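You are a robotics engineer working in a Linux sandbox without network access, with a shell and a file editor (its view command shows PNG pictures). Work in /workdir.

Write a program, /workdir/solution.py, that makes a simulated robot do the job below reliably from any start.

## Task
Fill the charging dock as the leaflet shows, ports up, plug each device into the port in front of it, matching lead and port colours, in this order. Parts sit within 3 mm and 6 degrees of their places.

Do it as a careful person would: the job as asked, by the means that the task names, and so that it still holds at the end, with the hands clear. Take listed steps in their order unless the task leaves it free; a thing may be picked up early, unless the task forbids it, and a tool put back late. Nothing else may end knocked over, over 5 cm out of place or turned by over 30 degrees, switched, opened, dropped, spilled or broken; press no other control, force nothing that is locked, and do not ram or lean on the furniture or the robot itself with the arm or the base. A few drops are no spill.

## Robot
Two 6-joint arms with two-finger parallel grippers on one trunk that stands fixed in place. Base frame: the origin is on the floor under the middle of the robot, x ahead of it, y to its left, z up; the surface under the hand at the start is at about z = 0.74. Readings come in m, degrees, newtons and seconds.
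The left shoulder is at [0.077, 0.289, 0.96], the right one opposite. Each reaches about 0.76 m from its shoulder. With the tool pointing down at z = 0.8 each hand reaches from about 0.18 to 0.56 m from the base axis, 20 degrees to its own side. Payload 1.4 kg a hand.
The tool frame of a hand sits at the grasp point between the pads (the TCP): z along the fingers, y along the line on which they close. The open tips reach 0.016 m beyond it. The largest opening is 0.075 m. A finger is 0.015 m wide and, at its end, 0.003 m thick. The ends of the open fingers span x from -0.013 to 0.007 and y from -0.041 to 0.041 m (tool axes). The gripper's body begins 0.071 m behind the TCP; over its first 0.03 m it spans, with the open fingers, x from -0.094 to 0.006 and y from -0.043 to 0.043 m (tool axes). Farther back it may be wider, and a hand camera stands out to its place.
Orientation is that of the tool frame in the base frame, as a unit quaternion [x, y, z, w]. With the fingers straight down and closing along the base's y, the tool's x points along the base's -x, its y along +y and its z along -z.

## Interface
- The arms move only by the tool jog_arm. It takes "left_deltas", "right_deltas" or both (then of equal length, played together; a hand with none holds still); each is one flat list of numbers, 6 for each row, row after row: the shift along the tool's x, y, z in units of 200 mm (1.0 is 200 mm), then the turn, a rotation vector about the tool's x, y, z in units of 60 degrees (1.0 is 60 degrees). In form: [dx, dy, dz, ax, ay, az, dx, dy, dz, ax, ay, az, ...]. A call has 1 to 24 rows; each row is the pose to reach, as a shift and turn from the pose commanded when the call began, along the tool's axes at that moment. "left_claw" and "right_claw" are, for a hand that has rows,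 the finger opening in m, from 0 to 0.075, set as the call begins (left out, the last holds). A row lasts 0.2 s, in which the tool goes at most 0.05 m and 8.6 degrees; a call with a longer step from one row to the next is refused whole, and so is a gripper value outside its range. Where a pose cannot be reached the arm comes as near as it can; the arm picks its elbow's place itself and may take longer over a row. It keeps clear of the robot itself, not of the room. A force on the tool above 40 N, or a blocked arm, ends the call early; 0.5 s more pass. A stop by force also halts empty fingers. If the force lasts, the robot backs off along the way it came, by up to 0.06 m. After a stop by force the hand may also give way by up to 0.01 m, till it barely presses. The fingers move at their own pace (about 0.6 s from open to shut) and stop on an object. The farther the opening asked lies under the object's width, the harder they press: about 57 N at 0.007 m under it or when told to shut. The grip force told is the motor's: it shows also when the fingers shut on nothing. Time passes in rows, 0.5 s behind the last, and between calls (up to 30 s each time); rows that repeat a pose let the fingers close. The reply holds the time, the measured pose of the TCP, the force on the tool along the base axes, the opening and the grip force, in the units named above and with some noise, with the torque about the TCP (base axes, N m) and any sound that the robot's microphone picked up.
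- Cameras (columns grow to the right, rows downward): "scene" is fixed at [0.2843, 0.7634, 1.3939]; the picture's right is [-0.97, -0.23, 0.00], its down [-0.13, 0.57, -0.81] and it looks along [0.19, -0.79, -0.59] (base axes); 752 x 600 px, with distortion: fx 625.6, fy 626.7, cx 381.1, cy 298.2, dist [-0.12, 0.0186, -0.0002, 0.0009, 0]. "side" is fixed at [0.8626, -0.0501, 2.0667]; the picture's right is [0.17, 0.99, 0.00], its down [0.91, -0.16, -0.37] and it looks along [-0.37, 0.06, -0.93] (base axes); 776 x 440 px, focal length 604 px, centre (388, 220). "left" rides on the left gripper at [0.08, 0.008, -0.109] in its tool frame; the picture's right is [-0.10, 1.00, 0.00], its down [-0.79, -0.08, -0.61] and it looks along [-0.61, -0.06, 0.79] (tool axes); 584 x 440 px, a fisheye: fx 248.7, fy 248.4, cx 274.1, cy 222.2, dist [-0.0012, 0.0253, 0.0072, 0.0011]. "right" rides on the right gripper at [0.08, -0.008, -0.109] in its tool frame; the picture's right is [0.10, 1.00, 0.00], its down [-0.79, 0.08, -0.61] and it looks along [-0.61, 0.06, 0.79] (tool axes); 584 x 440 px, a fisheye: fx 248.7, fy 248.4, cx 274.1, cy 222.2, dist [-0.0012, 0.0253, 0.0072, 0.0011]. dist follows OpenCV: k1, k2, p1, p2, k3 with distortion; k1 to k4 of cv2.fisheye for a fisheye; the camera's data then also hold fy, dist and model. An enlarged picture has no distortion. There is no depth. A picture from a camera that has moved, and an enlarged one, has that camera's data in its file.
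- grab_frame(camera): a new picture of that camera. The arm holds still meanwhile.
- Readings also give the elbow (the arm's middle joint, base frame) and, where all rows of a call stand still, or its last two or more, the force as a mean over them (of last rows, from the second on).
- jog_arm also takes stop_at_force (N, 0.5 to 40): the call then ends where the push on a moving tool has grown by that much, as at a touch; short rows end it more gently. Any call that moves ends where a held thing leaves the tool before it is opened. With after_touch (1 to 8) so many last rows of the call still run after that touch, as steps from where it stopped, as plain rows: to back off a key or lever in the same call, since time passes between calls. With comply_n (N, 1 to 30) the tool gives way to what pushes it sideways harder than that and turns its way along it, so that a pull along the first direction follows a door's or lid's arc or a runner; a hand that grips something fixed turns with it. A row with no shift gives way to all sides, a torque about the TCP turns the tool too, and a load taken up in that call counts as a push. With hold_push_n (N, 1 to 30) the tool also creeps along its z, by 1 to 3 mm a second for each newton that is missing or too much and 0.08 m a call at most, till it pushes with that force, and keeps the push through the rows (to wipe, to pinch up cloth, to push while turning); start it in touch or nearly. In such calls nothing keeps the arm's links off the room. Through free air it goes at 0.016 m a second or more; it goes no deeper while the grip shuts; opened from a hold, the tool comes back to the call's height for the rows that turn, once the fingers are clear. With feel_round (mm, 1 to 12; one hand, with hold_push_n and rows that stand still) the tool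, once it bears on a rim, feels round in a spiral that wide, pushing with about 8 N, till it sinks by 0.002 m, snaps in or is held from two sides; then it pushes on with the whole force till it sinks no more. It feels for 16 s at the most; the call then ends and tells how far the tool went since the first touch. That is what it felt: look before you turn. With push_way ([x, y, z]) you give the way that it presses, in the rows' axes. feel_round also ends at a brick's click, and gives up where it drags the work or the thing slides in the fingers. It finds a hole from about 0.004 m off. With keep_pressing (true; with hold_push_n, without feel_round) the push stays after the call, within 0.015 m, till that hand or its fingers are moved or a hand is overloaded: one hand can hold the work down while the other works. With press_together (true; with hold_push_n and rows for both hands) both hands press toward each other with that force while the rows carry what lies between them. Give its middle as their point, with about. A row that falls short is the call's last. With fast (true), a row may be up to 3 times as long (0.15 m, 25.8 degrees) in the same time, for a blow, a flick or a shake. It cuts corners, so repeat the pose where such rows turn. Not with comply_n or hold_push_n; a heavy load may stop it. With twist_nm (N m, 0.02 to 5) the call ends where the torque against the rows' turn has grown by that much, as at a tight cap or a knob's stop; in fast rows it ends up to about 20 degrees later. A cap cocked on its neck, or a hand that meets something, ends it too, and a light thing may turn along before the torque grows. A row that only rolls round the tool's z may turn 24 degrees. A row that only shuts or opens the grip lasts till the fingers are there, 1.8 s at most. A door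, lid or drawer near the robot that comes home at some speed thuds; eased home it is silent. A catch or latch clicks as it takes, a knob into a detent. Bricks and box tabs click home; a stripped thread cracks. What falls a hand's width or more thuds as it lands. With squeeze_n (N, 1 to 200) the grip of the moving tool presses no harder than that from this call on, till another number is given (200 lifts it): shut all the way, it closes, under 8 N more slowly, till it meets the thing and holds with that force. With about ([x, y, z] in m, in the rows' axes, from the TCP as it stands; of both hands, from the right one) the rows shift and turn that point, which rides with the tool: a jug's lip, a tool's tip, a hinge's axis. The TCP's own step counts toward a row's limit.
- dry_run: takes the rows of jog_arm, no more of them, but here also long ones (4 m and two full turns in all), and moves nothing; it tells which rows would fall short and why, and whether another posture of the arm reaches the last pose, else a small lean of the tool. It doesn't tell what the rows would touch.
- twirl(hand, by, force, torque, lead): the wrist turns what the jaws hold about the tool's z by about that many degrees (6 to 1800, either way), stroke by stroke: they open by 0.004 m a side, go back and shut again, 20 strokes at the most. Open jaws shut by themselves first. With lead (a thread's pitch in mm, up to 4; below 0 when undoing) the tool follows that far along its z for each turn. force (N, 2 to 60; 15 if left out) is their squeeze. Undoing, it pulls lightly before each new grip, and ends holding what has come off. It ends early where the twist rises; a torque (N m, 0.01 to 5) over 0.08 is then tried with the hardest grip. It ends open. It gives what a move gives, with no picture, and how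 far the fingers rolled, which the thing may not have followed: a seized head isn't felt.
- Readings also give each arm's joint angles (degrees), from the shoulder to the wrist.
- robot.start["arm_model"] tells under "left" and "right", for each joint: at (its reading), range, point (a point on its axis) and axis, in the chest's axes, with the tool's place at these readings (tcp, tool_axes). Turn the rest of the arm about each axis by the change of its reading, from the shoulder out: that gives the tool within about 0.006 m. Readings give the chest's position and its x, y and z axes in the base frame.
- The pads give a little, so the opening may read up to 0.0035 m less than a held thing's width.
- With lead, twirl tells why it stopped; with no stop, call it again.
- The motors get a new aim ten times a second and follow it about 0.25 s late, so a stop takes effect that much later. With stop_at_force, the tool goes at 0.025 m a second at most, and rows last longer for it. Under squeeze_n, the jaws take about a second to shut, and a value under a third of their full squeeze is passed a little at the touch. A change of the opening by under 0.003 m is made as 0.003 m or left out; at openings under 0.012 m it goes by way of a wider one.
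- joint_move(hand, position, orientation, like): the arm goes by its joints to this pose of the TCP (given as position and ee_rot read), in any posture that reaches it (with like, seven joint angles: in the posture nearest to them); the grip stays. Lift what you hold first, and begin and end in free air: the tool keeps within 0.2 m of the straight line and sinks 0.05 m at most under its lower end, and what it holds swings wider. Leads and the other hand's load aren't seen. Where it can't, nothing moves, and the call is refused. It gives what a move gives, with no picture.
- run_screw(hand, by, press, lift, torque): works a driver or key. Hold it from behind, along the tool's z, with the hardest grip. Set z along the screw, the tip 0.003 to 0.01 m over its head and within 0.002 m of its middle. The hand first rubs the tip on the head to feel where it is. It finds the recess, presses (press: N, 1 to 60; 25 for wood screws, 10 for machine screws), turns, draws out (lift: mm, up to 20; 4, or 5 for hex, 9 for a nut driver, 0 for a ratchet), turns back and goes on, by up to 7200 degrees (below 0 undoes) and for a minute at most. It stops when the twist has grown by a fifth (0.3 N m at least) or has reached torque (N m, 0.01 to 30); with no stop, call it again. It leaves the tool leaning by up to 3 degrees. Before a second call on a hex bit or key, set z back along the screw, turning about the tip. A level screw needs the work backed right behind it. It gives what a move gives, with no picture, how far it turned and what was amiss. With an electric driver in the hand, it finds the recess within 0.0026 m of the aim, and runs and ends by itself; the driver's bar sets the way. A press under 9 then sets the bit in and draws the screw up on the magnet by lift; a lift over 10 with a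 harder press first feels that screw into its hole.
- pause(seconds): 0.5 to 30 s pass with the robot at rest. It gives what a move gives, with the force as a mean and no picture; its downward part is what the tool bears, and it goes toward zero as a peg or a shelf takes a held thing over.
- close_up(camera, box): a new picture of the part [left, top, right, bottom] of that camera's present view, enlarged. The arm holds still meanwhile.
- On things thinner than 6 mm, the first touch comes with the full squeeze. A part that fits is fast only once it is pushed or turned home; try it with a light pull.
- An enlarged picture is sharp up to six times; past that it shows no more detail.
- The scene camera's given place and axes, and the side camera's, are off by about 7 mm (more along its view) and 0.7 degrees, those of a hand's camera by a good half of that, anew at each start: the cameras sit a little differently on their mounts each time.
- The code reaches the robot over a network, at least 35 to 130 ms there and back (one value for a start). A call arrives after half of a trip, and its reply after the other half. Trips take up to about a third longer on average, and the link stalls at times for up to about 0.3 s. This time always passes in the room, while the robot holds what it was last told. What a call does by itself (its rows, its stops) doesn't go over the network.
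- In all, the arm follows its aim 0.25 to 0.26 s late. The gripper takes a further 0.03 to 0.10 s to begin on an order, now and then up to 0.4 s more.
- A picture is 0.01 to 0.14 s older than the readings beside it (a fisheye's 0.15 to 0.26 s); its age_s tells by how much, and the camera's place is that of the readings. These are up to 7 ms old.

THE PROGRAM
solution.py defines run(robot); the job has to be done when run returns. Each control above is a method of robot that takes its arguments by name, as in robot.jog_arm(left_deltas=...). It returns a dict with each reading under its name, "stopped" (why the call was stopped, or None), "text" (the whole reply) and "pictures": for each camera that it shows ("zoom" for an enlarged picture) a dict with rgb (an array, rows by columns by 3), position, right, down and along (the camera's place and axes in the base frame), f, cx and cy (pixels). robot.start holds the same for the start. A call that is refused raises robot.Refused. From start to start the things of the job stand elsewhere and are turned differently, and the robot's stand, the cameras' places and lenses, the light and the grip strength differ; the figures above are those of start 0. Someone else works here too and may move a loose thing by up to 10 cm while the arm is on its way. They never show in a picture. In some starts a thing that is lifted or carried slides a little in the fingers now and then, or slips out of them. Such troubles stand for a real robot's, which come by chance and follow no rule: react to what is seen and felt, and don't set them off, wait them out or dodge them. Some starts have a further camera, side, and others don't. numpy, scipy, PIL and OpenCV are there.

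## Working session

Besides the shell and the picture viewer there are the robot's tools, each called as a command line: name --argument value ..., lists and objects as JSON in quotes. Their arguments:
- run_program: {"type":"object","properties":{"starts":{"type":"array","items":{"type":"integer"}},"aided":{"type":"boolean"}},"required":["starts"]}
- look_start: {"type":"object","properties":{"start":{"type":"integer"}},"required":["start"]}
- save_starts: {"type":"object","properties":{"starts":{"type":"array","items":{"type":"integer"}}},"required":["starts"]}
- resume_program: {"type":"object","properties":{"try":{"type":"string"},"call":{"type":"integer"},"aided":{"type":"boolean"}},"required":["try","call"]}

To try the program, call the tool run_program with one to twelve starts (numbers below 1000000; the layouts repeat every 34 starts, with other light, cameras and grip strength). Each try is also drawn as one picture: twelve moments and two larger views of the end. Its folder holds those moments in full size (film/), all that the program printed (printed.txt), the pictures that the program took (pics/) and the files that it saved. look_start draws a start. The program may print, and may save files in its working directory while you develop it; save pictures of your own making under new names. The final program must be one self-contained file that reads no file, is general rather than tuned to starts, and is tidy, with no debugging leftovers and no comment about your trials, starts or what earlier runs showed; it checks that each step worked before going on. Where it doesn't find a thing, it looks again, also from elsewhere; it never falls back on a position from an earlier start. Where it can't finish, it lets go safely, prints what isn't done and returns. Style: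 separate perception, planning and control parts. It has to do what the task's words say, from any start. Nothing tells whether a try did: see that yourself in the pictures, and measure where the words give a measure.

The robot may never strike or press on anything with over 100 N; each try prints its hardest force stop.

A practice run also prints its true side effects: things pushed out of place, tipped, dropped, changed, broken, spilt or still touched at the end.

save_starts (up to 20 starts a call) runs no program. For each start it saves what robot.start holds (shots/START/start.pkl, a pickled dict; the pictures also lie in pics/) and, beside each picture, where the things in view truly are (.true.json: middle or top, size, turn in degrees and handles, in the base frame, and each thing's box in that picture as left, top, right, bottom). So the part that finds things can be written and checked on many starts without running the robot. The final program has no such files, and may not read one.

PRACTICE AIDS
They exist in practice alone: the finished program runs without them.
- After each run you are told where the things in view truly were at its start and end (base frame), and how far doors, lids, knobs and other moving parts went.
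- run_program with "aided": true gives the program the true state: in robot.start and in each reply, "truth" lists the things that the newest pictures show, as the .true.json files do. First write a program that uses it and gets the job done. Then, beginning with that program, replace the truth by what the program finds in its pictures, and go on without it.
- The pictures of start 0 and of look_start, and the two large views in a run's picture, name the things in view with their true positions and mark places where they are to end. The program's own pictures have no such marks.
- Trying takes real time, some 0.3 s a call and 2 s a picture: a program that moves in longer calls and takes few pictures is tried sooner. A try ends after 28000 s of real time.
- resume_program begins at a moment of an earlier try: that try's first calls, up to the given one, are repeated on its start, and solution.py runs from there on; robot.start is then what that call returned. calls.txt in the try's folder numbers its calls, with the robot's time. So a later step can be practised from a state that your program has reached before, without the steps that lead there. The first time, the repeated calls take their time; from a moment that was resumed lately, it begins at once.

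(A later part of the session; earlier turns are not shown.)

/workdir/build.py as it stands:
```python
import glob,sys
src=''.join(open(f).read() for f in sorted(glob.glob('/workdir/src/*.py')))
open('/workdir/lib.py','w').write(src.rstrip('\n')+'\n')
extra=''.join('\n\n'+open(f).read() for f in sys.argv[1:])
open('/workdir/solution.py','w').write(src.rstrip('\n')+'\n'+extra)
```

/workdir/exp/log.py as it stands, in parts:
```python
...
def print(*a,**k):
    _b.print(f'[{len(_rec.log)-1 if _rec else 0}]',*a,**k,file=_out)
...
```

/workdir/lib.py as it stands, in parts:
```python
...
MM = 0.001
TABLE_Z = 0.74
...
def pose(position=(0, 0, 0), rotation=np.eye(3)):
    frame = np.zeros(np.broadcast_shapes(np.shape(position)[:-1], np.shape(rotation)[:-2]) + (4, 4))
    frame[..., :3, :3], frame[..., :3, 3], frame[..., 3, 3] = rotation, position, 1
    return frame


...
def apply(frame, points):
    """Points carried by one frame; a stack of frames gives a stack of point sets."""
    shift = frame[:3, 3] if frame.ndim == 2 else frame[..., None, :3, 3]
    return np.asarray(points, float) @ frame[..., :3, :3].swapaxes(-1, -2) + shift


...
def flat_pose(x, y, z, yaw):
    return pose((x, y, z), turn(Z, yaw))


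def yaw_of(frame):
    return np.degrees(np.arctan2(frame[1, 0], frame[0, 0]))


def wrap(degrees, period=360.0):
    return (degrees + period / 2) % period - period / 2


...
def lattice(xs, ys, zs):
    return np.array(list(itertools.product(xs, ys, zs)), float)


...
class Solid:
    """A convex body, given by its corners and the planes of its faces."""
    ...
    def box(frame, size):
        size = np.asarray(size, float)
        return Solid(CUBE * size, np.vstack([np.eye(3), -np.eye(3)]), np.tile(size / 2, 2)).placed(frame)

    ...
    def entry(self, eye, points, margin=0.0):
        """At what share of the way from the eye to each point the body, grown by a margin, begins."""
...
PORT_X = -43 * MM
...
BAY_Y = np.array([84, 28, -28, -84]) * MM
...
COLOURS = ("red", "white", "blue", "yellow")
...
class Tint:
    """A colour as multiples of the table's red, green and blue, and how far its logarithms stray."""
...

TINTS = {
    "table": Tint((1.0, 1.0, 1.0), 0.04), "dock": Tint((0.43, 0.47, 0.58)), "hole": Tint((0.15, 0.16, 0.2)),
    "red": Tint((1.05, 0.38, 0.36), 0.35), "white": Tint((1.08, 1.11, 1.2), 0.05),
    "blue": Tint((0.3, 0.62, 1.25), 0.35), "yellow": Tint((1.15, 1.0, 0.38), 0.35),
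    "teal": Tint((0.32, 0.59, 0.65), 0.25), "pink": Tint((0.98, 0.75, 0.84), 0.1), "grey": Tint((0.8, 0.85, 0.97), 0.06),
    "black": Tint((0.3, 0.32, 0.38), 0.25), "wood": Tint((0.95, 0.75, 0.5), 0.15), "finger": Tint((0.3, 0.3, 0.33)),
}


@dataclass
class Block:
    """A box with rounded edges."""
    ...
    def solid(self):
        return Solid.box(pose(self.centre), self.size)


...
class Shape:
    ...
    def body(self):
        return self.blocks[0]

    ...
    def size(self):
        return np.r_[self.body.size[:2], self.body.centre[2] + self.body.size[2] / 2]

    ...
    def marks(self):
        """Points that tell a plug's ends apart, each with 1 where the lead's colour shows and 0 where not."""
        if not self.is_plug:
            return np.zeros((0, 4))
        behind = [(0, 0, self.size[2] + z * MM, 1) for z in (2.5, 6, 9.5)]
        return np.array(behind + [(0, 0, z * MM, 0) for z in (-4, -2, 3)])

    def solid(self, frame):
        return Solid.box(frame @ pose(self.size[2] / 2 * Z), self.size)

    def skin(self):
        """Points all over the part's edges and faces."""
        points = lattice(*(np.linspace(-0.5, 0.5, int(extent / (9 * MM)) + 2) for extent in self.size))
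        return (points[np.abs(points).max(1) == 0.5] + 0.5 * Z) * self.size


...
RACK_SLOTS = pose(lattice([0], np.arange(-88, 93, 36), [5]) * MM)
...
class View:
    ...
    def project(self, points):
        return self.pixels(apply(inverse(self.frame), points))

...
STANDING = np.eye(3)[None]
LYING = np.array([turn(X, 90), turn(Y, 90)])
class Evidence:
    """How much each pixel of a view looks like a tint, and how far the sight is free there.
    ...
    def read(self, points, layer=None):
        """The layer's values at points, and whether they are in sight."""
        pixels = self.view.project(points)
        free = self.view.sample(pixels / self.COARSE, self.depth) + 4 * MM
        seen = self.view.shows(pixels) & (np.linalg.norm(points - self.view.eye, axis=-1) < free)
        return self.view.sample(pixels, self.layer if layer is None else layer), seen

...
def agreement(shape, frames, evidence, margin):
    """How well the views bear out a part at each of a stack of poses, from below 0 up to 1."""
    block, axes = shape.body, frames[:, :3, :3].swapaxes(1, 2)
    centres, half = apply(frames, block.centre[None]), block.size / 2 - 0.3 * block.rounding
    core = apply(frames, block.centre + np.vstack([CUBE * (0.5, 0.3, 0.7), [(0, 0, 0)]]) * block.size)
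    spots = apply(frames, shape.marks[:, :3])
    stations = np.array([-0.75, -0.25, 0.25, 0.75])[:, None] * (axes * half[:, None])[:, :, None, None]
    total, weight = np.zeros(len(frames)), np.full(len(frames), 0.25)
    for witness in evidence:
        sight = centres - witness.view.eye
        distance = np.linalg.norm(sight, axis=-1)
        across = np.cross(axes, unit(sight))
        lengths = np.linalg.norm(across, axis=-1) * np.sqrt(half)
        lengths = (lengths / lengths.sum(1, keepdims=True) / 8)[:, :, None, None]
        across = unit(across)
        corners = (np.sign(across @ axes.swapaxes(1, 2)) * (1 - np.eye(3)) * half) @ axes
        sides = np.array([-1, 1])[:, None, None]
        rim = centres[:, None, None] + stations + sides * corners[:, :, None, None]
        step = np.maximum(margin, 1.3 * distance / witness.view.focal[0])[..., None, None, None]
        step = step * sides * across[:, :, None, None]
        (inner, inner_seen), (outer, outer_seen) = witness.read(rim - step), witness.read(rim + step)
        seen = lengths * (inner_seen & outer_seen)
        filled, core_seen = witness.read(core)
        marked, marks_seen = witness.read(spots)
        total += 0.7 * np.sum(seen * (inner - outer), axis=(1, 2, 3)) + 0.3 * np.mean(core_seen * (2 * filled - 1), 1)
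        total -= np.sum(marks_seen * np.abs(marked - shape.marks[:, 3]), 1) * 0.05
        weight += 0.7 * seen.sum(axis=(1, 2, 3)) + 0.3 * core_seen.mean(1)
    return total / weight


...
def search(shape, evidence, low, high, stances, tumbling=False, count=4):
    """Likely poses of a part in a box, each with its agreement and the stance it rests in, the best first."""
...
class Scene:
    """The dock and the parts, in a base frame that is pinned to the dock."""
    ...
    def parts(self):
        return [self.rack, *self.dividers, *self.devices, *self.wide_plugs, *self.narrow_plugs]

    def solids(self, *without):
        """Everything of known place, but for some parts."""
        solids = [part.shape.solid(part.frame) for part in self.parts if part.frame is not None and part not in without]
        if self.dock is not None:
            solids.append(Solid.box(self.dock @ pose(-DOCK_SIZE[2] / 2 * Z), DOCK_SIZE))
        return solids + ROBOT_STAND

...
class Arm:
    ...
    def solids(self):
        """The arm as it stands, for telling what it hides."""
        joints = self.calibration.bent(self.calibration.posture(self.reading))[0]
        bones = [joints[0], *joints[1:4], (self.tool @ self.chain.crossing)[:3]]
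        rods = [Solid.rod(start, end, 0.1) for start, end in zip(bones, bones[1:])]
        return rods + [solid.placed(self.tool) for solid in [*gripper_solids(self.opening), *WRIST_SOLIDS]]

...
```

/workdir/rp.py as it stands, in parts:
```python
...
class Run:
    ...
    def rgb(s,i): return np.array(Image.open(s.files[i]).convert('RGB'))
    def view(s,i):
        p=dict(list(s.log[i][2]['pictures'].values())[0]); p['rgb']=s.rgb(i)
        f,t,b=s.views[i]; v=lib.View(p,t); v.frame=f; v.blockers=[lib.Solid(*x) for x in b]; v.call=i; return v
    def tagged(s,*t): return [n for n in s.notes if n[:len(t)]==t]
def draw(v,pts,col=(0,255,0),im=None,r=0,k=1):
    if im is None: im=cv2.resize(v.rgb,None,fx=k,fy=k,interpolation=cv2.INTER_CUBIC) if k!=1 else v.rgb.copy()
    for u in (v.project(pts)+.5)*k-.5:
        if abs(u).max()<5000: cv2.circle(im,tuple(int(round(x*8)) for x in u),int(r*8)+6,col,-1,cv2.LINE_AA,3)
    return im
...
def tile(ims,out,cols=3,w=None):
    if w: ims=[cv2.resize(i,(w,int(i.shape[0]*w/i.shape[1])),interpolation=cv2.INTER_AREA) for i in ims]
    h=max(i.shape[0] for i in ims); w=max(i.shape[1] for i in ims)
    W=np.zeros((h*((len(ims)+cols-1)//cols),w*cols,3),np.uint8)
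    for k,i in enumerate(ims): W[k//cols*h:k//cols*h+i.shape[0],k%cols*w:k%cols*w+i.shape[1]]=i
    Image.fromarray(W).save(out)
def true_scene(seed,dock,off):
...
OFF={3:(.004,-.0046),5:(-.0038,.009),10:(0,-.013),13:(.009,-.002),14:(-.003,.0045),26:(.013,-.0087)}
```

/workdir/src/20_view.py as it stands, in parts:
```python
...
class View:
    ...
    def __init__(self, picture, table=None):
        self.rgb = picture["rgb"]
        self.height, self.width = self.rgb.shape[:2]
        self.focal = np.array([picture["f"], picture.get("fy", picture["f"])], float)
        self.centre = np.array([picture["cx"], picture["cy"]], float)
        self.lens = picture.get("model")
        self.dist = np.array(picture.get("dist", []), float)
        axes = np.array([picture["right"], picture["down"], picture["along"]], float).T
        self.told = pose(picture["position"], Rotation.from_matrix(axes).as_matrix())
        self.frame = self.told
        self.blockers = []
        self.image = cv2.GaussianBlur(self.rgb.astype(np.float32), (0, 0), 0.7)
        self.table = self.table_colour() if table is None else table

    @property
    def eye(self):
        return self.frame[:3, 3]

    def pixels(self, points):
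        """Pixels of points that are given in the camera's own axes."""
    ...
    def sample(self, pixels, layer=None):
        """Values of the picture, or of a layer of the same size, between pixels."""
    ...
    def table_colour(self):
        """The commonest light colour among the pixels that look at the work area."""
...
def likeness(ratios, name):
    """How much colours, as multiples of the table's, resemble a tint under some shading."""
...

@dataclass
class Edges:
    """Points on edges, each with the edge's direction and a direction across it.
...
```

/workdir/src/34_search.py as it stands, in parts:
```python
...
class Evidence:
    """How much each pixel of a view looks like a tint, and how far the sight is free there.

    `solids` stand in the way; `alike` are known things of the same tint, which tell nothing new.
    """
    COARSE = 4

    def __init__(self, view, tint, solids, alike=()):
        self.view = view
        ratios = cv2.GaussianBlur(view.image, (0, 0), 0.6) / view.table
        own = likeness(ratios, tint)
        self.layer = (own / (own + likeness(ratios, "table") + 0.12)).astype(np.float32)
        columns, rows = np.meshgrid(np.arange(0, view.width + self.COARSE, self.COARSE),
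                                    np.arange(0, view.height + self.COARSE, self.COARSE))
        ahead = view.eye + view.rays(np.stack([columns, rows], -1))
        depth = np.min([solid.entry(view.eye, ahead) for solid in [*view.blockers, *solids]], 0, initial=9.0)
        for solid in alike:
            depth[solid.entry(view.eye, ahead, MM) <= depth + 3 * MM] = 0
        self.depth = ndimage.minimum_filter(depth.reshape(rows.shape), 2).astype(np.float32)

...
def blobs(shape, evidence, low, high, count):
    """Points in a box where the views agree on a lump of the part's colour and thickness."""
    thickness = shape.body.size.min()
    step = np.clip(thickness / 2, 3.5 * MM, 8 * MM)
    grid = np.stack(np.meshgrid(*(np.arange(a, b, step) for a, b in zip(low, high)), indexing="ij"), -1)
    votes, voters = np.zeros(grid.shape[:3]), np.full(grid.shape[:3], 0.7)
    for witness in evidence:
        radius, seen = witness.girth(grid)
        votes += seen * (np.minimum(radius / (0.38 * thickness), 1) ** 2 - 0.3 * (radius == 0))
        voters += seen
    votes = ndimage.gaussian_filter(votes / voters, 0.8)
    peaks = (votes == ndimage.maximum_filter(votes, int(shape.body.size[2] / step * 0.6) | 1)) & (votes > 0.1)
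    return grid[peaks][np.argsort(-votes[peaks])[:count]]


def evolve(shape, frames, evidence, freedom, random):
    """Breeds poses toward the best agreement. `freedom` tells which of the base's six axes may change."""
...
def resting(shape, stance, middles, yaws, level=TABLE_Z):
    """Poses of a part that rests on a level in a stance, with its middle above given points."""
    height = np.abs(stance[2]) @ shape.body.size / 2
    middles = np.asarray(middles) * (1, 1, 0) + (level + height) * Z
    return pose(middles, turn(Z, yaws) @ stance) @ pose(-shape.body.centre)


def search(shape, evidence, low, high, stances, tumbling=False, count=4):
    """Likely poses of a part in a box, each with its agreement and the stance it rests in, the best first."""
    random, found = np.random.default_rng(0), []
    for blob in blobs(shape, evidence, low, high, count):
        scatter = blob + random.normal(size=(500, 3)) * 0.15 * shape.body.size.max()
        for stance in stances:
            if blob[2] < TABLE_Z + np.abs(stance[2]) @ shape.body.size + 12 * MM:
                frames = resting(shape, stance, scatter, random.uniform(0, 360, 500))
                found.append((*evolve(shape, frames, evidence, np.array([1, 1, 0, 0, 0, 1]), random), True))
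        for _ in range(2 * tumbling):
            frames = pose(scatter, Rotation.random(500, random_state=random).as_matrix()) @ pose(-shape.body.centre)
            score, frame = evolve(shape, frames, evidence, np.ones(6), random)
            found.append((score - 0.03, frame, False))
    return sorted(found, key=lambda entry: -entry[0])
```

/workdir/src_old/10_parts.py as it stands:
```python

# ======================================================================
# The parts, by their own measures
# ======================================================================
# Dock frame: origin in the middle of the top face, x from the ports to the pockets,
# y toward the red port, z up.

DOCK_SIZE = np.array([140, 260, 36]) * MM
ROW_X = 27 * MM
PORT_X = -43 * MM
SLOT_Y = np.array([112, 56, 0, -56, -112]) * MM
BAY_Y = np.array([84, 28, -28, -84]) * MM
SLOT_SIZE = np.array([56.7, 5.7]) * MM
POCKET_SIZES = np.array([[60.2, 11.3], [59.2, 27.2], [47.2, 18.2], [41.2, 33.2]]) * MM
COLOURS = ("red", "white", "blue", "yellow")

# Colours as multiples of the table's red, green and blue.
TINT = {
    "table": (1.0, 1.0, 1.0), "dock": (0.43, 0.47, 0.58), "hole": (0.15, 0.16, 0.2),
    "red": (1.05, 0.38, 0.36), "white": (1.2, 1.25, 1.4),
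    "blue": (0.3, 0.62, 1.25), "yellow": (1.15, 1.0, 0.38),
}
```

```bash
cd /workdir && python3 - <<'EOF'
p='src/10_parts.py'; s=open(p).read()
old=s[s.index('TINTS = {'):s.index('@dataclass\nclass Block')]
new='''TINTS = {
    "table": Tint((1.0, 1.0, 1.0), 0.025), "dock": Tint((0.43, 0.47, 0.58)), "hole": Tint((0.15, 0.16, 0.2)),
    "red": Tint((1.0, 0.38, 0.35), 0.25), "white": Tint((0.98, 1.005, 1.07), 0.033, 0.4),
    "blue": Tint((0.3, 0.62, 1.25), 0.3), "yellow": Tint((1.15, 1.0, 0.38), 0.25),
    "teal": Tint((0.25, 0.5, 0.55), 0.2), "pink": Tint((0.86, 0.64, 0.72), 0.08),
    "grey": Tint((0.66, 0.675, 0.725), 0.04), "black": Tint((0.17, 0.17, 0.17), 0.3, 0.7),
    "wood": Tint((0.84, 0.71, 0.55), 0.06), "finger": Tint((0.3, 0.3, 0.33)),
}


'''
s=s.replace(old,new); open(p,'w').write(s)
p='src/20_view.py'; s=open(p).read()
s=s.replace('''        self.table = self.table_colour() if table is None else table
''','''        self.table = self.table_colour() if table is None else table
        colours = self.image[::5, ::5].reshape(-1, 3)
        for _ in range(2):
            bare = likeness(colours / self.table, "table") > 0.5
            if bare.mean() > 0.12:
                self.table = np.median(colours[bare], axis=0)
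''')
open(p,'w').write(s)
EOF
python3 build.py; cat > an12.py <<'EOF'
from rp import *
from lib import *
import time,sys
for s in (3,5,10,13,14,26):
    r=Run(f'009_start{s}'); S=Scene(); S.dock=r.tagged('dock')[0][1]; T=true_scene(s,S.dock,OFF[s])
    V=[r.view(n[2]) for n in r.tagged('glance')[::2]]+[r.view(n[2]) for n in r.tagged('fixed','scene')]
    for k in (9,8,0,6,7):
        part=S.parts[k]; sh=part.shape; t0=time.time()
        E=[Evidence(v,sh.body.tint,S.solids(),[d.shape.solid(d.frame) for d in S.dividers if d.frame is not None and k==7]) for v in V]
        if k==6:
            sc=[[agreement(p.shape,(R@F)[None],[Evidence(v,p.shape.body.tint,S.solids()) for v in V],2*MM)[0] for p,F in zip([part]+S.dividers,RACK_SLOTS)] for R in (S.rack.frame,S.rack.frame@flat_pose(0,0,0,180))]
            print(np.array(sc)); S.rack.frame=S.rack.frame@flat_pose(0,0,0,180*int(sc[1][0]>sc[0][0]))
            for p,F in zip([part]+S.dividers,RACK_SLOTS): p.frame=S.rack.frame@F
            continue
        f=search(sh,E,(.17,-.45,TABLE_Z+.006),(.72,.6,TABLE_Z+sh.size[2]),STANDING)
        sc,F,_=f[0]; part.frame=F; t=T.parts[k].frame
        print(s,sh.name,[round(x[0],2) for x in f],*((((F-t)[:2,3])*1000,round(wrap(yaw_of(F)-yaw_of(t),180),1)) if t is not None else ()),round(time.time()-t0,1))
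EOF
python3 an12.py
```

```text
3 speaker [0.63, -0.18] [-1.95  1.42] -0.9 1.1
3 slim battery pack [0.68, 0.01, -0.02, -0.17] [0.04 0.31] -3.4 1.4
3 rack [0.02, 0.01, 0.01, 0.01] [-38.55 -55.64] -1.0 1.3
[[-0.1  -0.26 -0.24 -0.09  0.07  0.21]
 [-0.01  0.02 -0.09 -0.24 -0.26 -0.22]]
3 big battery pack [0.24, 0.22, 0.22, 0.19] [403.86 664.42] -17.2 1.7
5 speaker [0.62, -0.06] [4.21 0.62] 1.7 1.1
5 slim battery pack [0.47, -0.12, -0.12] [1.3  0.17] -3.0 1.2
5 rack [0.15, 0.15, 0.15, 0.15] [-4.46  1.65] 0.6 1.3
[[ 0.22  0.15  0.1   0.1   0.17  0.2 ]
 [-0.04  0.31  0.27  0.26  0.23 -0.13]]
5 big battery pack [0.6, 0.27, 0.26, 0.26] [ 5.01 -0.55] -0.4 1.8
10 speaker [0.72] [ 1.04 -1.21] -5.2 0.8
10 slim battery pack [0.52, 0.51, 0.41, -0.07] [ 0.71 -0.41] -1.2 1.3
10 rack [0.2, 0.19, 0.19, 0.17] [  -8.54 -137.03] 5.0 1.2
[[-0.07 -0.18 -0.24 -0.24 -0.28 -0.02]
 [ 0.02 -0.27 -0.22 -0.23 -0.13 -0.19]]
10 big battery pack [0.46, 0.46, 0.25, 0.18] [ 1.51 -0.9 ] 5.6 1.6
13 speaker [0.67, 0.03, -0.01] [-0.34  1.23] 2.2 1.1
13 slim battery pack [0.69, -0.04, -0.04, -0.08] [ 0.03 -0.03] -0.4 1.3
13 rack [0.28, 0.28, 0.27, 0.27] [-10.01 -66.69] 0.7 1.2
[[ 0.01  0.16  0.16 -0.23 -0.23 -0.15]
 [-0.02 -0.24 -0.24  0.11  0.1   0.11]]
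13 big battery pack [0.38, 0.22, 0.19, 0.08] [-3.36  3.87] -0.9 1.6
14 speaker [0.71] [-0.47 -0.91] 1.1 0.8
14 slim battery pack [0.72] [ 0.36 -0.63] 0.1 0.9
14 rack [0.21, 0.21, 0.21, 0.21] [-5.9  -8.58] -1.0 1.3
[[-0.11 -0.02 -0.05 -0.08 -0.14 -0.26]
 [ 0.07 -0.11 -0.04  0.02  0.11  0.09]]
14 big battery pack [0.51, 0.28, 0.09, 0.06] [-2.01  1.48] 0.0 1.6
26 speaker [0.27, -0.14] [2.07 1.33] 5.3 1.0
26 slim battery pack [0.62, 0.61, 0.6, 0.12] [-0.27  1.28] -3.5 1.4
26 rack [0.26, 0.25, 0.25, 0.25] [-7.65  3.61] -0.7 1.4
[[-0.07  0.26  0.25  0.23  0.17 -0.24]
 [ 0.24  0.14  0.18  0.23  0.25  0.32]]
26 big battery pack [0.44, 0.31, 0.3, 0.3] [-2.76  3.79] -5.4 1.7
```

```bash
cd /workdir && python3 -c "
from rp import *
from lib import *
s=3
r=Run(f'009_start{s}'); S=Scene(); S.dock=r.tagged('dock')[0][1]; T=true_scene(s,S.dock,OFF[s])
V=[r.view(n[2]) for n in r.tagged('glance')[::2]]+[r.view(n[2]) for n in r.tagged('fixed','scene')]
ims=[]
for v in V[:6]+V[-1:]:
    a=Evidence(v,'white',S.solids()); b=Evidence(v,'wood',S.solids())
    im=v.rgb.copy()
    for p in (T.rack,T.devices[1]): draw(v,apply(p.frame,p.shape.skin())[::3],im=im)
    ims+=[im,(np.dstack([b.layer,a.layer,cv2.resize(a.depth,a.layer.shape[::-1]).clip(0,1)*.5])*255).astype(np.uint8)]
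tile(ims,'pics/a.png',4,400)
"
```

```text
(no output)
```

View /workdir/pics/a.png

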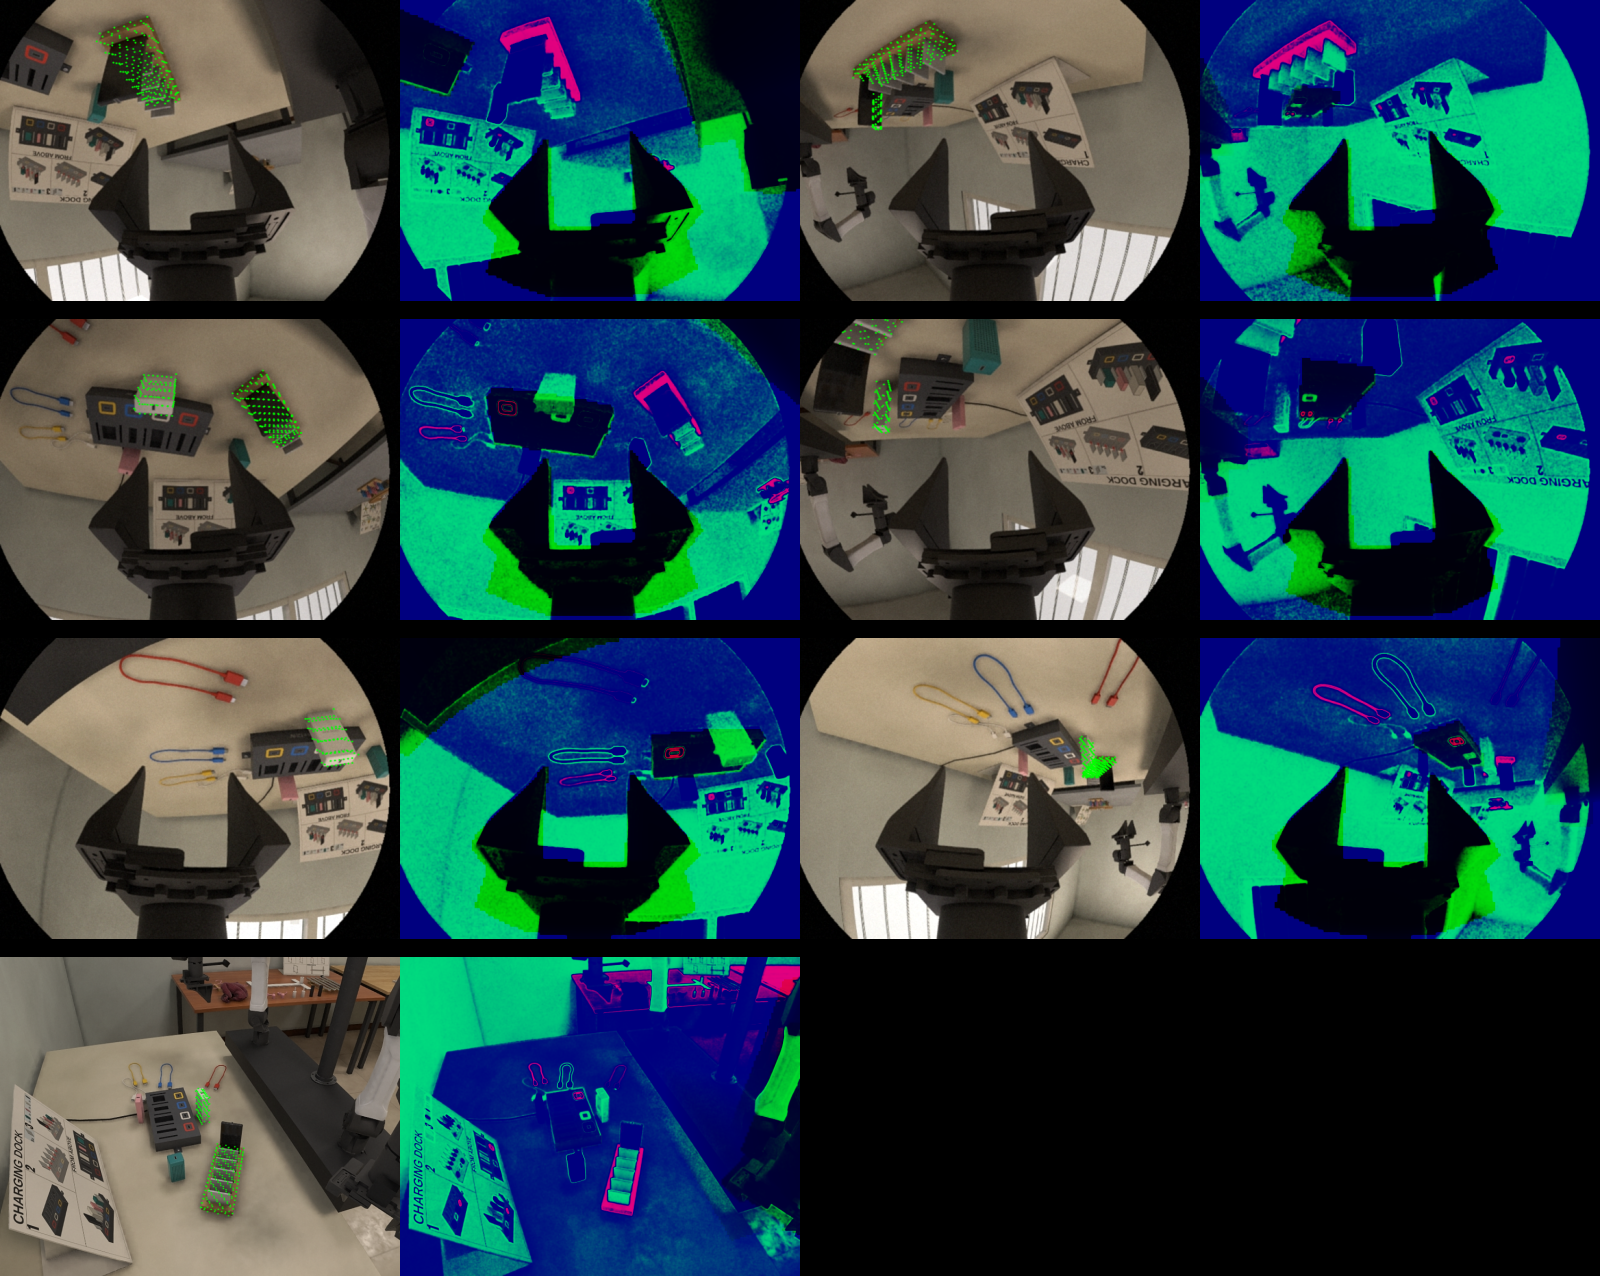

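```bash
cd /workdir && python3 - <<'EOF'
p='src/34_search.py'; s=open(p).read()
s=s.replace('''    `solids` stand in the way; `alike` are known things of the same tint, which tell nothing new.
    """
    COARSE = 4

    def __init__(self, view, tint, solids, alike=()):''','''    `solids` stand in the way, and so may anything of the `veils` tints. `alike` are known things
    of the same tint, which tell nothing new.
    """
    COARSE = 4

    def __init__(self, view, tint, solids, alike=(), veils=()):''')
s=s.replace('''        self.depth = ndimage''','''        coarse = view.sample(np.stack([columns, rows], -1).reshape(-1, 2)) / view.table
        for veil in veils:
            depth[likeness(coarse, veil) > 0.25 + likeness(coarse, "table")] = 0
        self.depth = ndimage''')
s=s.replace('''(np.minimum(radius / (0.38 * thickness), 1) ** 2 - 0.3 * (radius == 0))''','''(np.minimum(radius / (0.38 * thickness), 1) ** 2 * (radius < 0.8 * widest) - 0.3 * (radius == 0))''')
s=s.replace("    thickness = shape.body.size.min()\n","    thickness, widest = np.sort(shape.body.size)[:2]\n")
old=s[s.index('def search('):]
new='''def search(shape, evidence, low, high, stances, tumbling=False, count=5):
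    """Likely poses of a part in a box, each with its agreement and whether it rests flat, the best first."""
    random, size, broods = np.random.default_rng(0), shape.body.size, []
    for blob in blobs(shape, evidence, low, high, 4 * count):
        scatter = blob + random.normal(size=(300, 3)) * 0.12 * size.max()
        for stance in stances:
            if blob[2] < TABLE_Z + np.abs(stance[2]) @ size + 12 * MM:
                broods.append((resting(shape, stance, scatter, random.uniform(0, 360, 300)), True))
        if tumbling:
            broods.append((pose(scatter, Rotation.random(300, random_state=random).as_matrix()) @ pose(-shape.body.centre), False))
    broods.sort(key=lambda brood: -agreement(shape, brood[0], evidence, 0.45 * size.min()).max())
    found = []
    for flat in (True, False):
        for frames in [frames for frames, rests in broods if rests == flat][:count]:
            score, frame = evolve(shape, frames, evidence, np.array([1, 1, 0, 0, 0, 1]) if flat else np.ones(6), random)
            found.append((score + 0.03 * flat, frame, flat))
    return sorted(found, key=lambda entry: -entry[0])
'''
s=s.replace(old,new); open(p,'w').write(s)
EOF
python3 build.py; sed -i 's/if d.frame is not None and k==7\])/if d.frame is not None and k==7],("grey","black")*(k==0))/' an12.py; python3 an12.py
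```

```text
3 speaker [0.66, -0.15] [-1.93  1.36] -0.2 0.9
3 slim battery pack [0.71, 0.04, 0.01, -0.11, -0.14] [0.21 0.08] -3.0 1.3
3 rack [0.68, 0.67, 0.67, 0.66, 0.34] [-2.41  9.21] 1.5 1.6
[[ 0.25 -0.04  0.1   0.19  0.25  0.32]
 [-0.07  0.24  0.23  0.08 -0.05 -0.26]]
3 big battery pack [0.49, 0.25, 0.25, 0.25, 0.22] [ 0.63 -0.99] 0.4 2.1
5 speaker [0.65, -0.03] [4.14 0.59] 2.3 1.0
5 slim battery pack [0.5, -0.09, -0.11] [ 0.76 -0.23] 1.2 1.1
5 rack [0.56, 0.55, 0.55, 0.55, 0.55] [-4.75 -2.75] 0.9 1.8
[[-0.03  0.17  0.11  0.15  0.09 -0.13]
 [ 0.26  0.22  0.25  0.27  0.3   0.29]]
5 big battery pack [0.63, 0.3, 0.3, 0.29, 0.29] [ 5.2  -0.56] 0.0 2.1
10 speaker [0.75] [ 0.98 -0.96] -5.3 0.8
10 slim battery pack [0.55, 0.32, -0.04, -0.06] [ 0.52 -0.67] -0.1 1.3
10 rack [0.68, 0.67, 0.67, 0.67, 0.66] [ 4.81 -2.95] 0.5 1.8
[[-0.03  0.   -0.04 -0.05 -0.14 -0.28]
 [ 0.26  0.03  0.1   0.08  0.12  0.18]]
10 big battery pack [0.56, 0.28, 0.28, 0.27, 0.27] [ 1.46 -1.24] 5.4 2.0
13 speaker [0.7, 0.06, 0.02] [-0.91 -0.1 ] -2.4 1.2
13 slim battery pack [0.72, -0.01, -0.01, -0.03, -0.05] [ 0.21 -0.05] -0.2 1.5
13 rack [0.55, 0.55, 0.54, 0.54, 0.53] [-6.63  0.48] 0.9 1.7
[[ 0.3   0.18  0.16  0.19  0.24  0.28]
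 [-0.04  0.06  0.04 -0.   -0.04 -0.26]]
13 big battery pack [0.41, 0.24, 0.24, 0.24, 0.2] [-1.09  3.81] -0.4 2.1
14 speaker [0.74] [-0.69 -0.68] 1.6 0.8
14 slim battery pack [0.75] [ 0.19 -0.63] -0.5 0.8
14 rack [0.48, 0.48, 0.48, 0.48, 0.48] [-4.99 -2.6 ] 0.1 1.8
[[-0.11  0.16  0.08 -0.   -0.12 -0.26]
 [ 0.27  0.1   0.13  0.16  0.2   0.28]]
14 big battery pack [0.54, 0.31, 0.29, 0.29, 0.29] [-2.44  1.26] 2.2 2.1
26 speaker [0.3, -0.1] [2.18 1.39] 4.7 0.9
26 slim battery pack [0.65, 0.64, 0.15, 0.15, -0.09] [-0.32  0.91] -3.4 1.4
26 rack [0.66, 0.65, 0.65, 0.65, 0.49] [2.84 5.71] -0.7 1.7
[[ 0.25  0.13  0.18  0.28  0.32  0.34]
 [-0.07  0.23  0.19  0.16  0.11 -0.22]]
26 big battery pack [0.47, 0.34, 0.34, 0.33, 0.33] [-2.88  3.11] -4.6 2.0
```

```bash
cd /workdir && python3 - <<'EOF'
p='src/34_search.py'; s=open(p).read()
s=s.replace('''        total += 0.7 * np.sum(seen * (inner - outer), axis=(1, 2, 3)) + 0.3 * np.mean(core_seen * (2 * filled - 1), 1)
        total -= np.sum(marks_seen * np.abs(marked - shape.marks[:, 3]), 1) * 0.05
        weight += 0.7 * seen.sum(axis=(1, 2, 3)) + 0.3 * core_seen.mean(1)
''','''        total += np.sum(seen * (inner - outer), axis=(1, 2, 3)) - 0.5 * np.mean(core_seen * np.maximum(0.75 - filled, 0), 1)
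        total -= 0.07 * np.sum(marks_seen * np.maximum(np.abs(marked - shape.marks[:, 3]) - 0.25, 0), 1)
        weight += 0.85 * seen.sum(axis=(1, 2, 3)) + 0.15 * core_seen.mean(1)
''')
open(p,'w').write(s)
EOF
python3 build.py; cat > an14.py <<'EOF'
from rp import *
from lib import *
import time,sys
ims=[]
for s in (3,5,10,13,14,26):
    r=Run(f'009_start{s}'); T=true_scene(s,r.tagged('dock')[0][1],OFF[s])
    V=[r.view(n[2]) for n in r.tagged('zoom','right')[:6]]
    so=T.solids(*T.wide_plugs,*T.narrow_plugs); show=r.view(r.tagged('fixedzoom','side')[0][2]); im=cv2.resize(show.rgb,None,fx=2,fy=2); pts=[]
    for k in range(4):
        t0=time.time(); ring=[Solid.box(T.dock@pose((PORT_X,BAY_Y[k],0)),(.03,.036,.001))]
        E=[Evidence(v,COLOURS[k],so,ring+[T.devices[1].shape.solid(T.devices[1].frame)]*(k==1)) for v in V]
        for part in (T.wide_plugs[k],T.narrow_plugs[k]):
            f=search(part.shape,E,(.17,-.62,TABLE_Z+.003),(.8,.1,TABLE_Z+.02),LYING[1:],True,3)
            d=lambda F:np.round(((F-part.frame)[:3,3])*1000).astype(int) if part.frame is not None else np.round(F[:3,3]*1000).astype(int)
            print(s,part.shape.name,*[(round(x[0],2),int(x[2]),d(x[1]).tolist()) for x in f[:4]])
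            if f: P=apply(f[0][1],lattice((-.0045,),(-.008,.008),np.linspace(.009,.034,5))*(1,part.shape.size[1]/.0168,1)); draw(show,np.vstack([P,f[0][1][:3,3]]),(0,255,0) if 'wide' in part.shape.name else (255,0,255),im,k=2); pts.append(P)
        if k==3: print(time.time()-t0)
    p=show.project(np.vstack(pts))*2; a=np.maximum(np.median(p,0)-250,0).astype(int); ims.append(im[a[1]:a[1]+500,a[0]:a[0]+500])
tile(ims,'pics/a.png',3)
EOF
python3 an14.py | cut -c1-150
```

```text
3 wide red plug (0.62, 1, [1, -1, 0]) (0.59, 0, [1, -1, 0]) (0.48, 0, [35, -23, -4]) (0.4, 1, [34, -22, 0])
3 narrow red plug (0.61, 1, [1, -1, 0]) (0.56, 0, [1, -1, -1]) (0.42, 1, [-32, 21, 0]) (0.4, 0, [-33, 20, -1])
3 wide white plug (0.35, 1, [6, 11, 0]) (0.34, 0, [6, 5, 0]) (0.27, 0, [153, 246, 4]) (0.22, 0, [171, 223, 18])
3 narrow white plug (0.39, 0, [4, 1, 2]) (0.34, 1, [-29, 27, 0]) (0.32, 0, [-31, 27, -2]) (0.3, 1, [6, 4, 0])
3 wide blue plug (0.52, 1, [456, -237, 744]) (0.5, 0, [456, -237, 745]) (0.45, 0, [491, -246, 746]) (0.33, 1, [490, -244, 744])
3 narrow blue plug (0.52, 0, [493, -247, 744]) (0.51, 1, [493, -247, 744]) (0.44, 0, [453, -239, 747]) (0.4, 1, [454, -239, 744])
3 wide yellow plug (0.51, 1, [543, -284, 744]) (0.49, 0, [540, -285, 747]) (0.44, 0, [576, -282, 749]) (0.35, 1, [577, -281, 744])
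3 narrow yellow plug (0.47, 0, [578, -283, 746]) (0.46, 1, [581, -283, 744]) (0.42, 0, [538, -287, 749]) (0.36, 1, [540, -286, 744])
1.3823163509368896
5 wide red plug (0.56, 1, [7, -1, 0]) (0.54, 0, [6, -1, 1]) (0.22, 0, [40, -12, 5]) (0.21, 0, [42, -64, -12])
5 narrow red plug (0.47, 0, [-31, 11, 4]) (0.38, 1, [-32, 11, 0]) (0.24, 0, [-6, -11, 6]) (0.22, 1, [8, -1, 0])
5 wide white plug (0.37, 0, [32, -34, -10]) (0.26, 0, [106, 403, 16]) (0.23, 1, [13, 2, 0]) (0.21, 0, [102, 358, 16])
5 narrow white plug (0.41, 0, [-26, 7, 2]) (0.32, 1, [-23, 7, 0]) (0.27, 0, [64, 409, 18]) (0.25, 0, [67, 361, 22])
5 wide blue plug (0.52, 0, [396, -298, 749]) (0.51, 1, [396, -297, 744]) (0.41, 0, [425, -280, 751]) (0.35, 1, [430, -277, 744])
5 narrow blue plug (0.52, 0, [429, -280, 746]) (0.47, 1, [431, -279, 744]) (0.44, 0, [396, -300, 750]) (0.34, 1, [396, -300, 744])
5 wide yellow plug (0.49, 0, [591, -421, 746]) (0.49, 0, [621, -432, 747]) (0.48, 1, [592, -421, 744]) (0.41, 1, [623, -432, 744])
5 narrow yellow plug (0.49, 0, [623, -434, 746]) (0.47, 1, [626, -435, 744]) (0.46, 0, [584, -421, 749]) (0.38, 1, [590, -422, 744])
1.8483710289001465
10 wide red plug (0.57, 1, [2, -3, 0]) (0.56, 0, [1, -4, 4]) (0.47, 0, [33, 15, 5]) (0.4, 1, [32, 17, 0])
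10 narrow red plug (0.65, 1, [2, -2, 0]) (0.52, 0, [2, -3, 0]) (0.47, 0, [-30, -22, 5]) (0.41, 1, [-26, -22, 0])
10 wide white plug (0.34, 0, [48, -3, -1]) (0.34, 0, [18, -5, -2]) (0.33, 0, [42, -2, 2]) (0.29, 1, [11, -46, 0])
10 narrow white plug (0.36, 0, [-35, 0, 6]) (0.35, 1, [-26, -42, 0]) (0.31, 0, [-2, -3, 7]) (0.3, 1, [8, 3, 0])
10 wide blue plug (0.62, 1, [418, -191, 744]) (0.6, 0, [418, -191, 746]) (0.53, 0, [458, -198, 742]) (0.37, 1, [453, -197, 744])
10 narrow blue plug (0.62, 1, [456, -199, 744]) (0.61, 0, [455, -199, 745]) (0.49, 0, [415, -193, 749]) (0.41, 1, [415, -194, 744])
10 wide yellow plug (0.59, 1, [530, -209, 744]) (0.58, 0, [528, -210, 746]) (0.55, 0, [570, -208, 743]) (0.45, 1, [570, -208, 744])
10 narrow yellow plug (0.61, 1, [569, -209, 744]) (0.59, 0, [567, -209, 745]) (0.5, 0, [527, -212, 746]) (0.46, 1, [528, -212, 744])
1.3250198364257812
13 wide red plug (0.55, 1, [3, -1, 0]) (0.54, 0, [1, -2, 4]) (0.42, 0, [42, -4, 2]) (0.37, 1, [37, -1, 0])
13 narrow red plug (0.59, 1, [3, -1, 0]) (0.57, 0, [2, -1, 0]) (0.41, 0, [-33, -2, 4]) (0.38, 0, [-36, -2, 4])
13 wide white plug (0.25, 0, [-87, 193, 32]) (0.23, 0, [-69, 109, 27]) (0.21, 1, [-89, 199, 0]) (0.2, 0, [-86, 212, -4])
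13 narrow white plug (0.4, 0, [-17, 0, -3]) (0.34, 1, [-26, 13, 0]) (0.22, 0, [-129, 196, 34]) (0.2, 1, [-125, 207, 0])
13 wide blue plug (0.56, 1, [398, -234, 744]) (0.5, 0, [397, -234, 746]) (0.46, 0, [434, -245, 744]) (0.44, 0, [434, -246, 747])
13 narrow blue plug (0.53, 1, [434, -247, 744]) (0.53, 0, [433, -247, 746]) (0.41, 0, [395, -236, 747]) (0.37, 1, [395, -236, 744])
13 wide yellow plug (0.45, 0, [607, -203, 747]) (0.4, 0, [562, -216, 753]) (0.39, 1, [576, -207, 744]) (0.36, 1, [607, -203, 744])
13 narrow yellow plug (0.46, 0, [606, -205, 748]) (0.42, 1, [611, -204, 744]) (0.36, 0, [599, -227, 734]) (0.34, 1, [579, -209, 744])
1.8210773468017578
14 wide red plug (0.55, 0, [2, -4, 2]) (0.55, 1, [2, -3, 0]) (0.47, 0, [36, 13, 1]) (0.45, 1, [35, 13, 0])
14 narrow red plug (0.63, 1, [2, -2, 0]) (0.63, 1, [2, -2, 0]) (0.54, 0, [3, -3, 1]) (0.53, 0, [3, -2, -2])
14 wide white plug (0.35, 0, [84, 279, -7]) (0.27, 0, [83, 192, -6]) (0.25, 0, [86, 362, 17]) (0.24, 1, [116, 181, 0])
14 narrow white plug (0.39, 0, [3, 1, 2]) (0.35, 1, [8, 2, 0]) (0.25, 0, [50, 311, -13]) (0.24, 1, [78, 179, 0])
14 wide blue plug (0.5, 0, [449, -289, 743]) (0.38, 1, [446, -287, 744]) (0.34, 1, [413, -273, 744]) (0.18, 0, [412, -309, 727])
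14 narrow blue plug (0.6, 1, [447, -289, 744]) (0.54, 0, [446, -290, 744]) (0.25, 0, [393, -282, 754]) (0.22, 1, [407, -276, 744])
14 wide yellow plug (0.54, 1, [566, -216, 744]) (0.54, 1, [566, -216, 744]) (0.52, 0, [568, -215, 743]) (0.47, 0, [589, -213, 753])
14 narrow yellow plug (0.49, 0, [569, -218, 743]) (0.48, 0, [599, -202, 746]) (0.46, 1, [601, -202, 744]) (0.44, 1, [565, -219, 744])
1.8286106586456299
26 wide red plug (0.54, 0, [-4, 0, 3]) (0.53, 1, [-4, 1, 0]) (0.46, 0, [33, 2, 3]) (0.36, 1, [36, 5, 0])
26 narrow red plug (0.56, 0, [-6, 0, 4]) (0.56, 1, [-4, 1, 0]) (0.36, 1, [-38, -5, 0]) (0.32, 0, [-41, -3, 4])
26 wide white plug (0.25, 0, [61, 309, -6]) (0.23, 0, [84, 349, -12]) (0.2, 1, [65, 347, 0]) (0.19, 0, [56, 441, -6])
26 narrow white plug (0.4, 0, [-43, -9, 3]) (0.3, 0, [-32, -13, -1]) (0.29, 1, [-39, -17, 0]) (0.27, 1, [-10, -46, 0])
26 wide blue plug (0.47, 0, [598, -249, 748]) (0.4, 1, [583, -296, 744]) (0.39, 1, [571, -255, 744]) (0.37, 0, [590, -291, 741])
26 narrow blue plug (0.51, 0, [602, -250, 746]) (0.47, 1, [604, -250, 744]) (0.39, 0, [558, -282, 755]) (0.38, 1, [590, -286, 744])
26 wide yellow plug (0.48, 0, [592, -395, 750]) (0.47, 0, [541, -398, 753]) (0.46, 1, [569, -386, 744]) (0.41, 1, [603, -396, 744])
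26 narrow yellow plug (0.51, 1, [603, -397, 744]) (0.49, 0, [564, -390, 749]) (0.43, 1, [570, -392, 744]) (0.39, 0, [617, -426, 733])
1.9004147052764893
```

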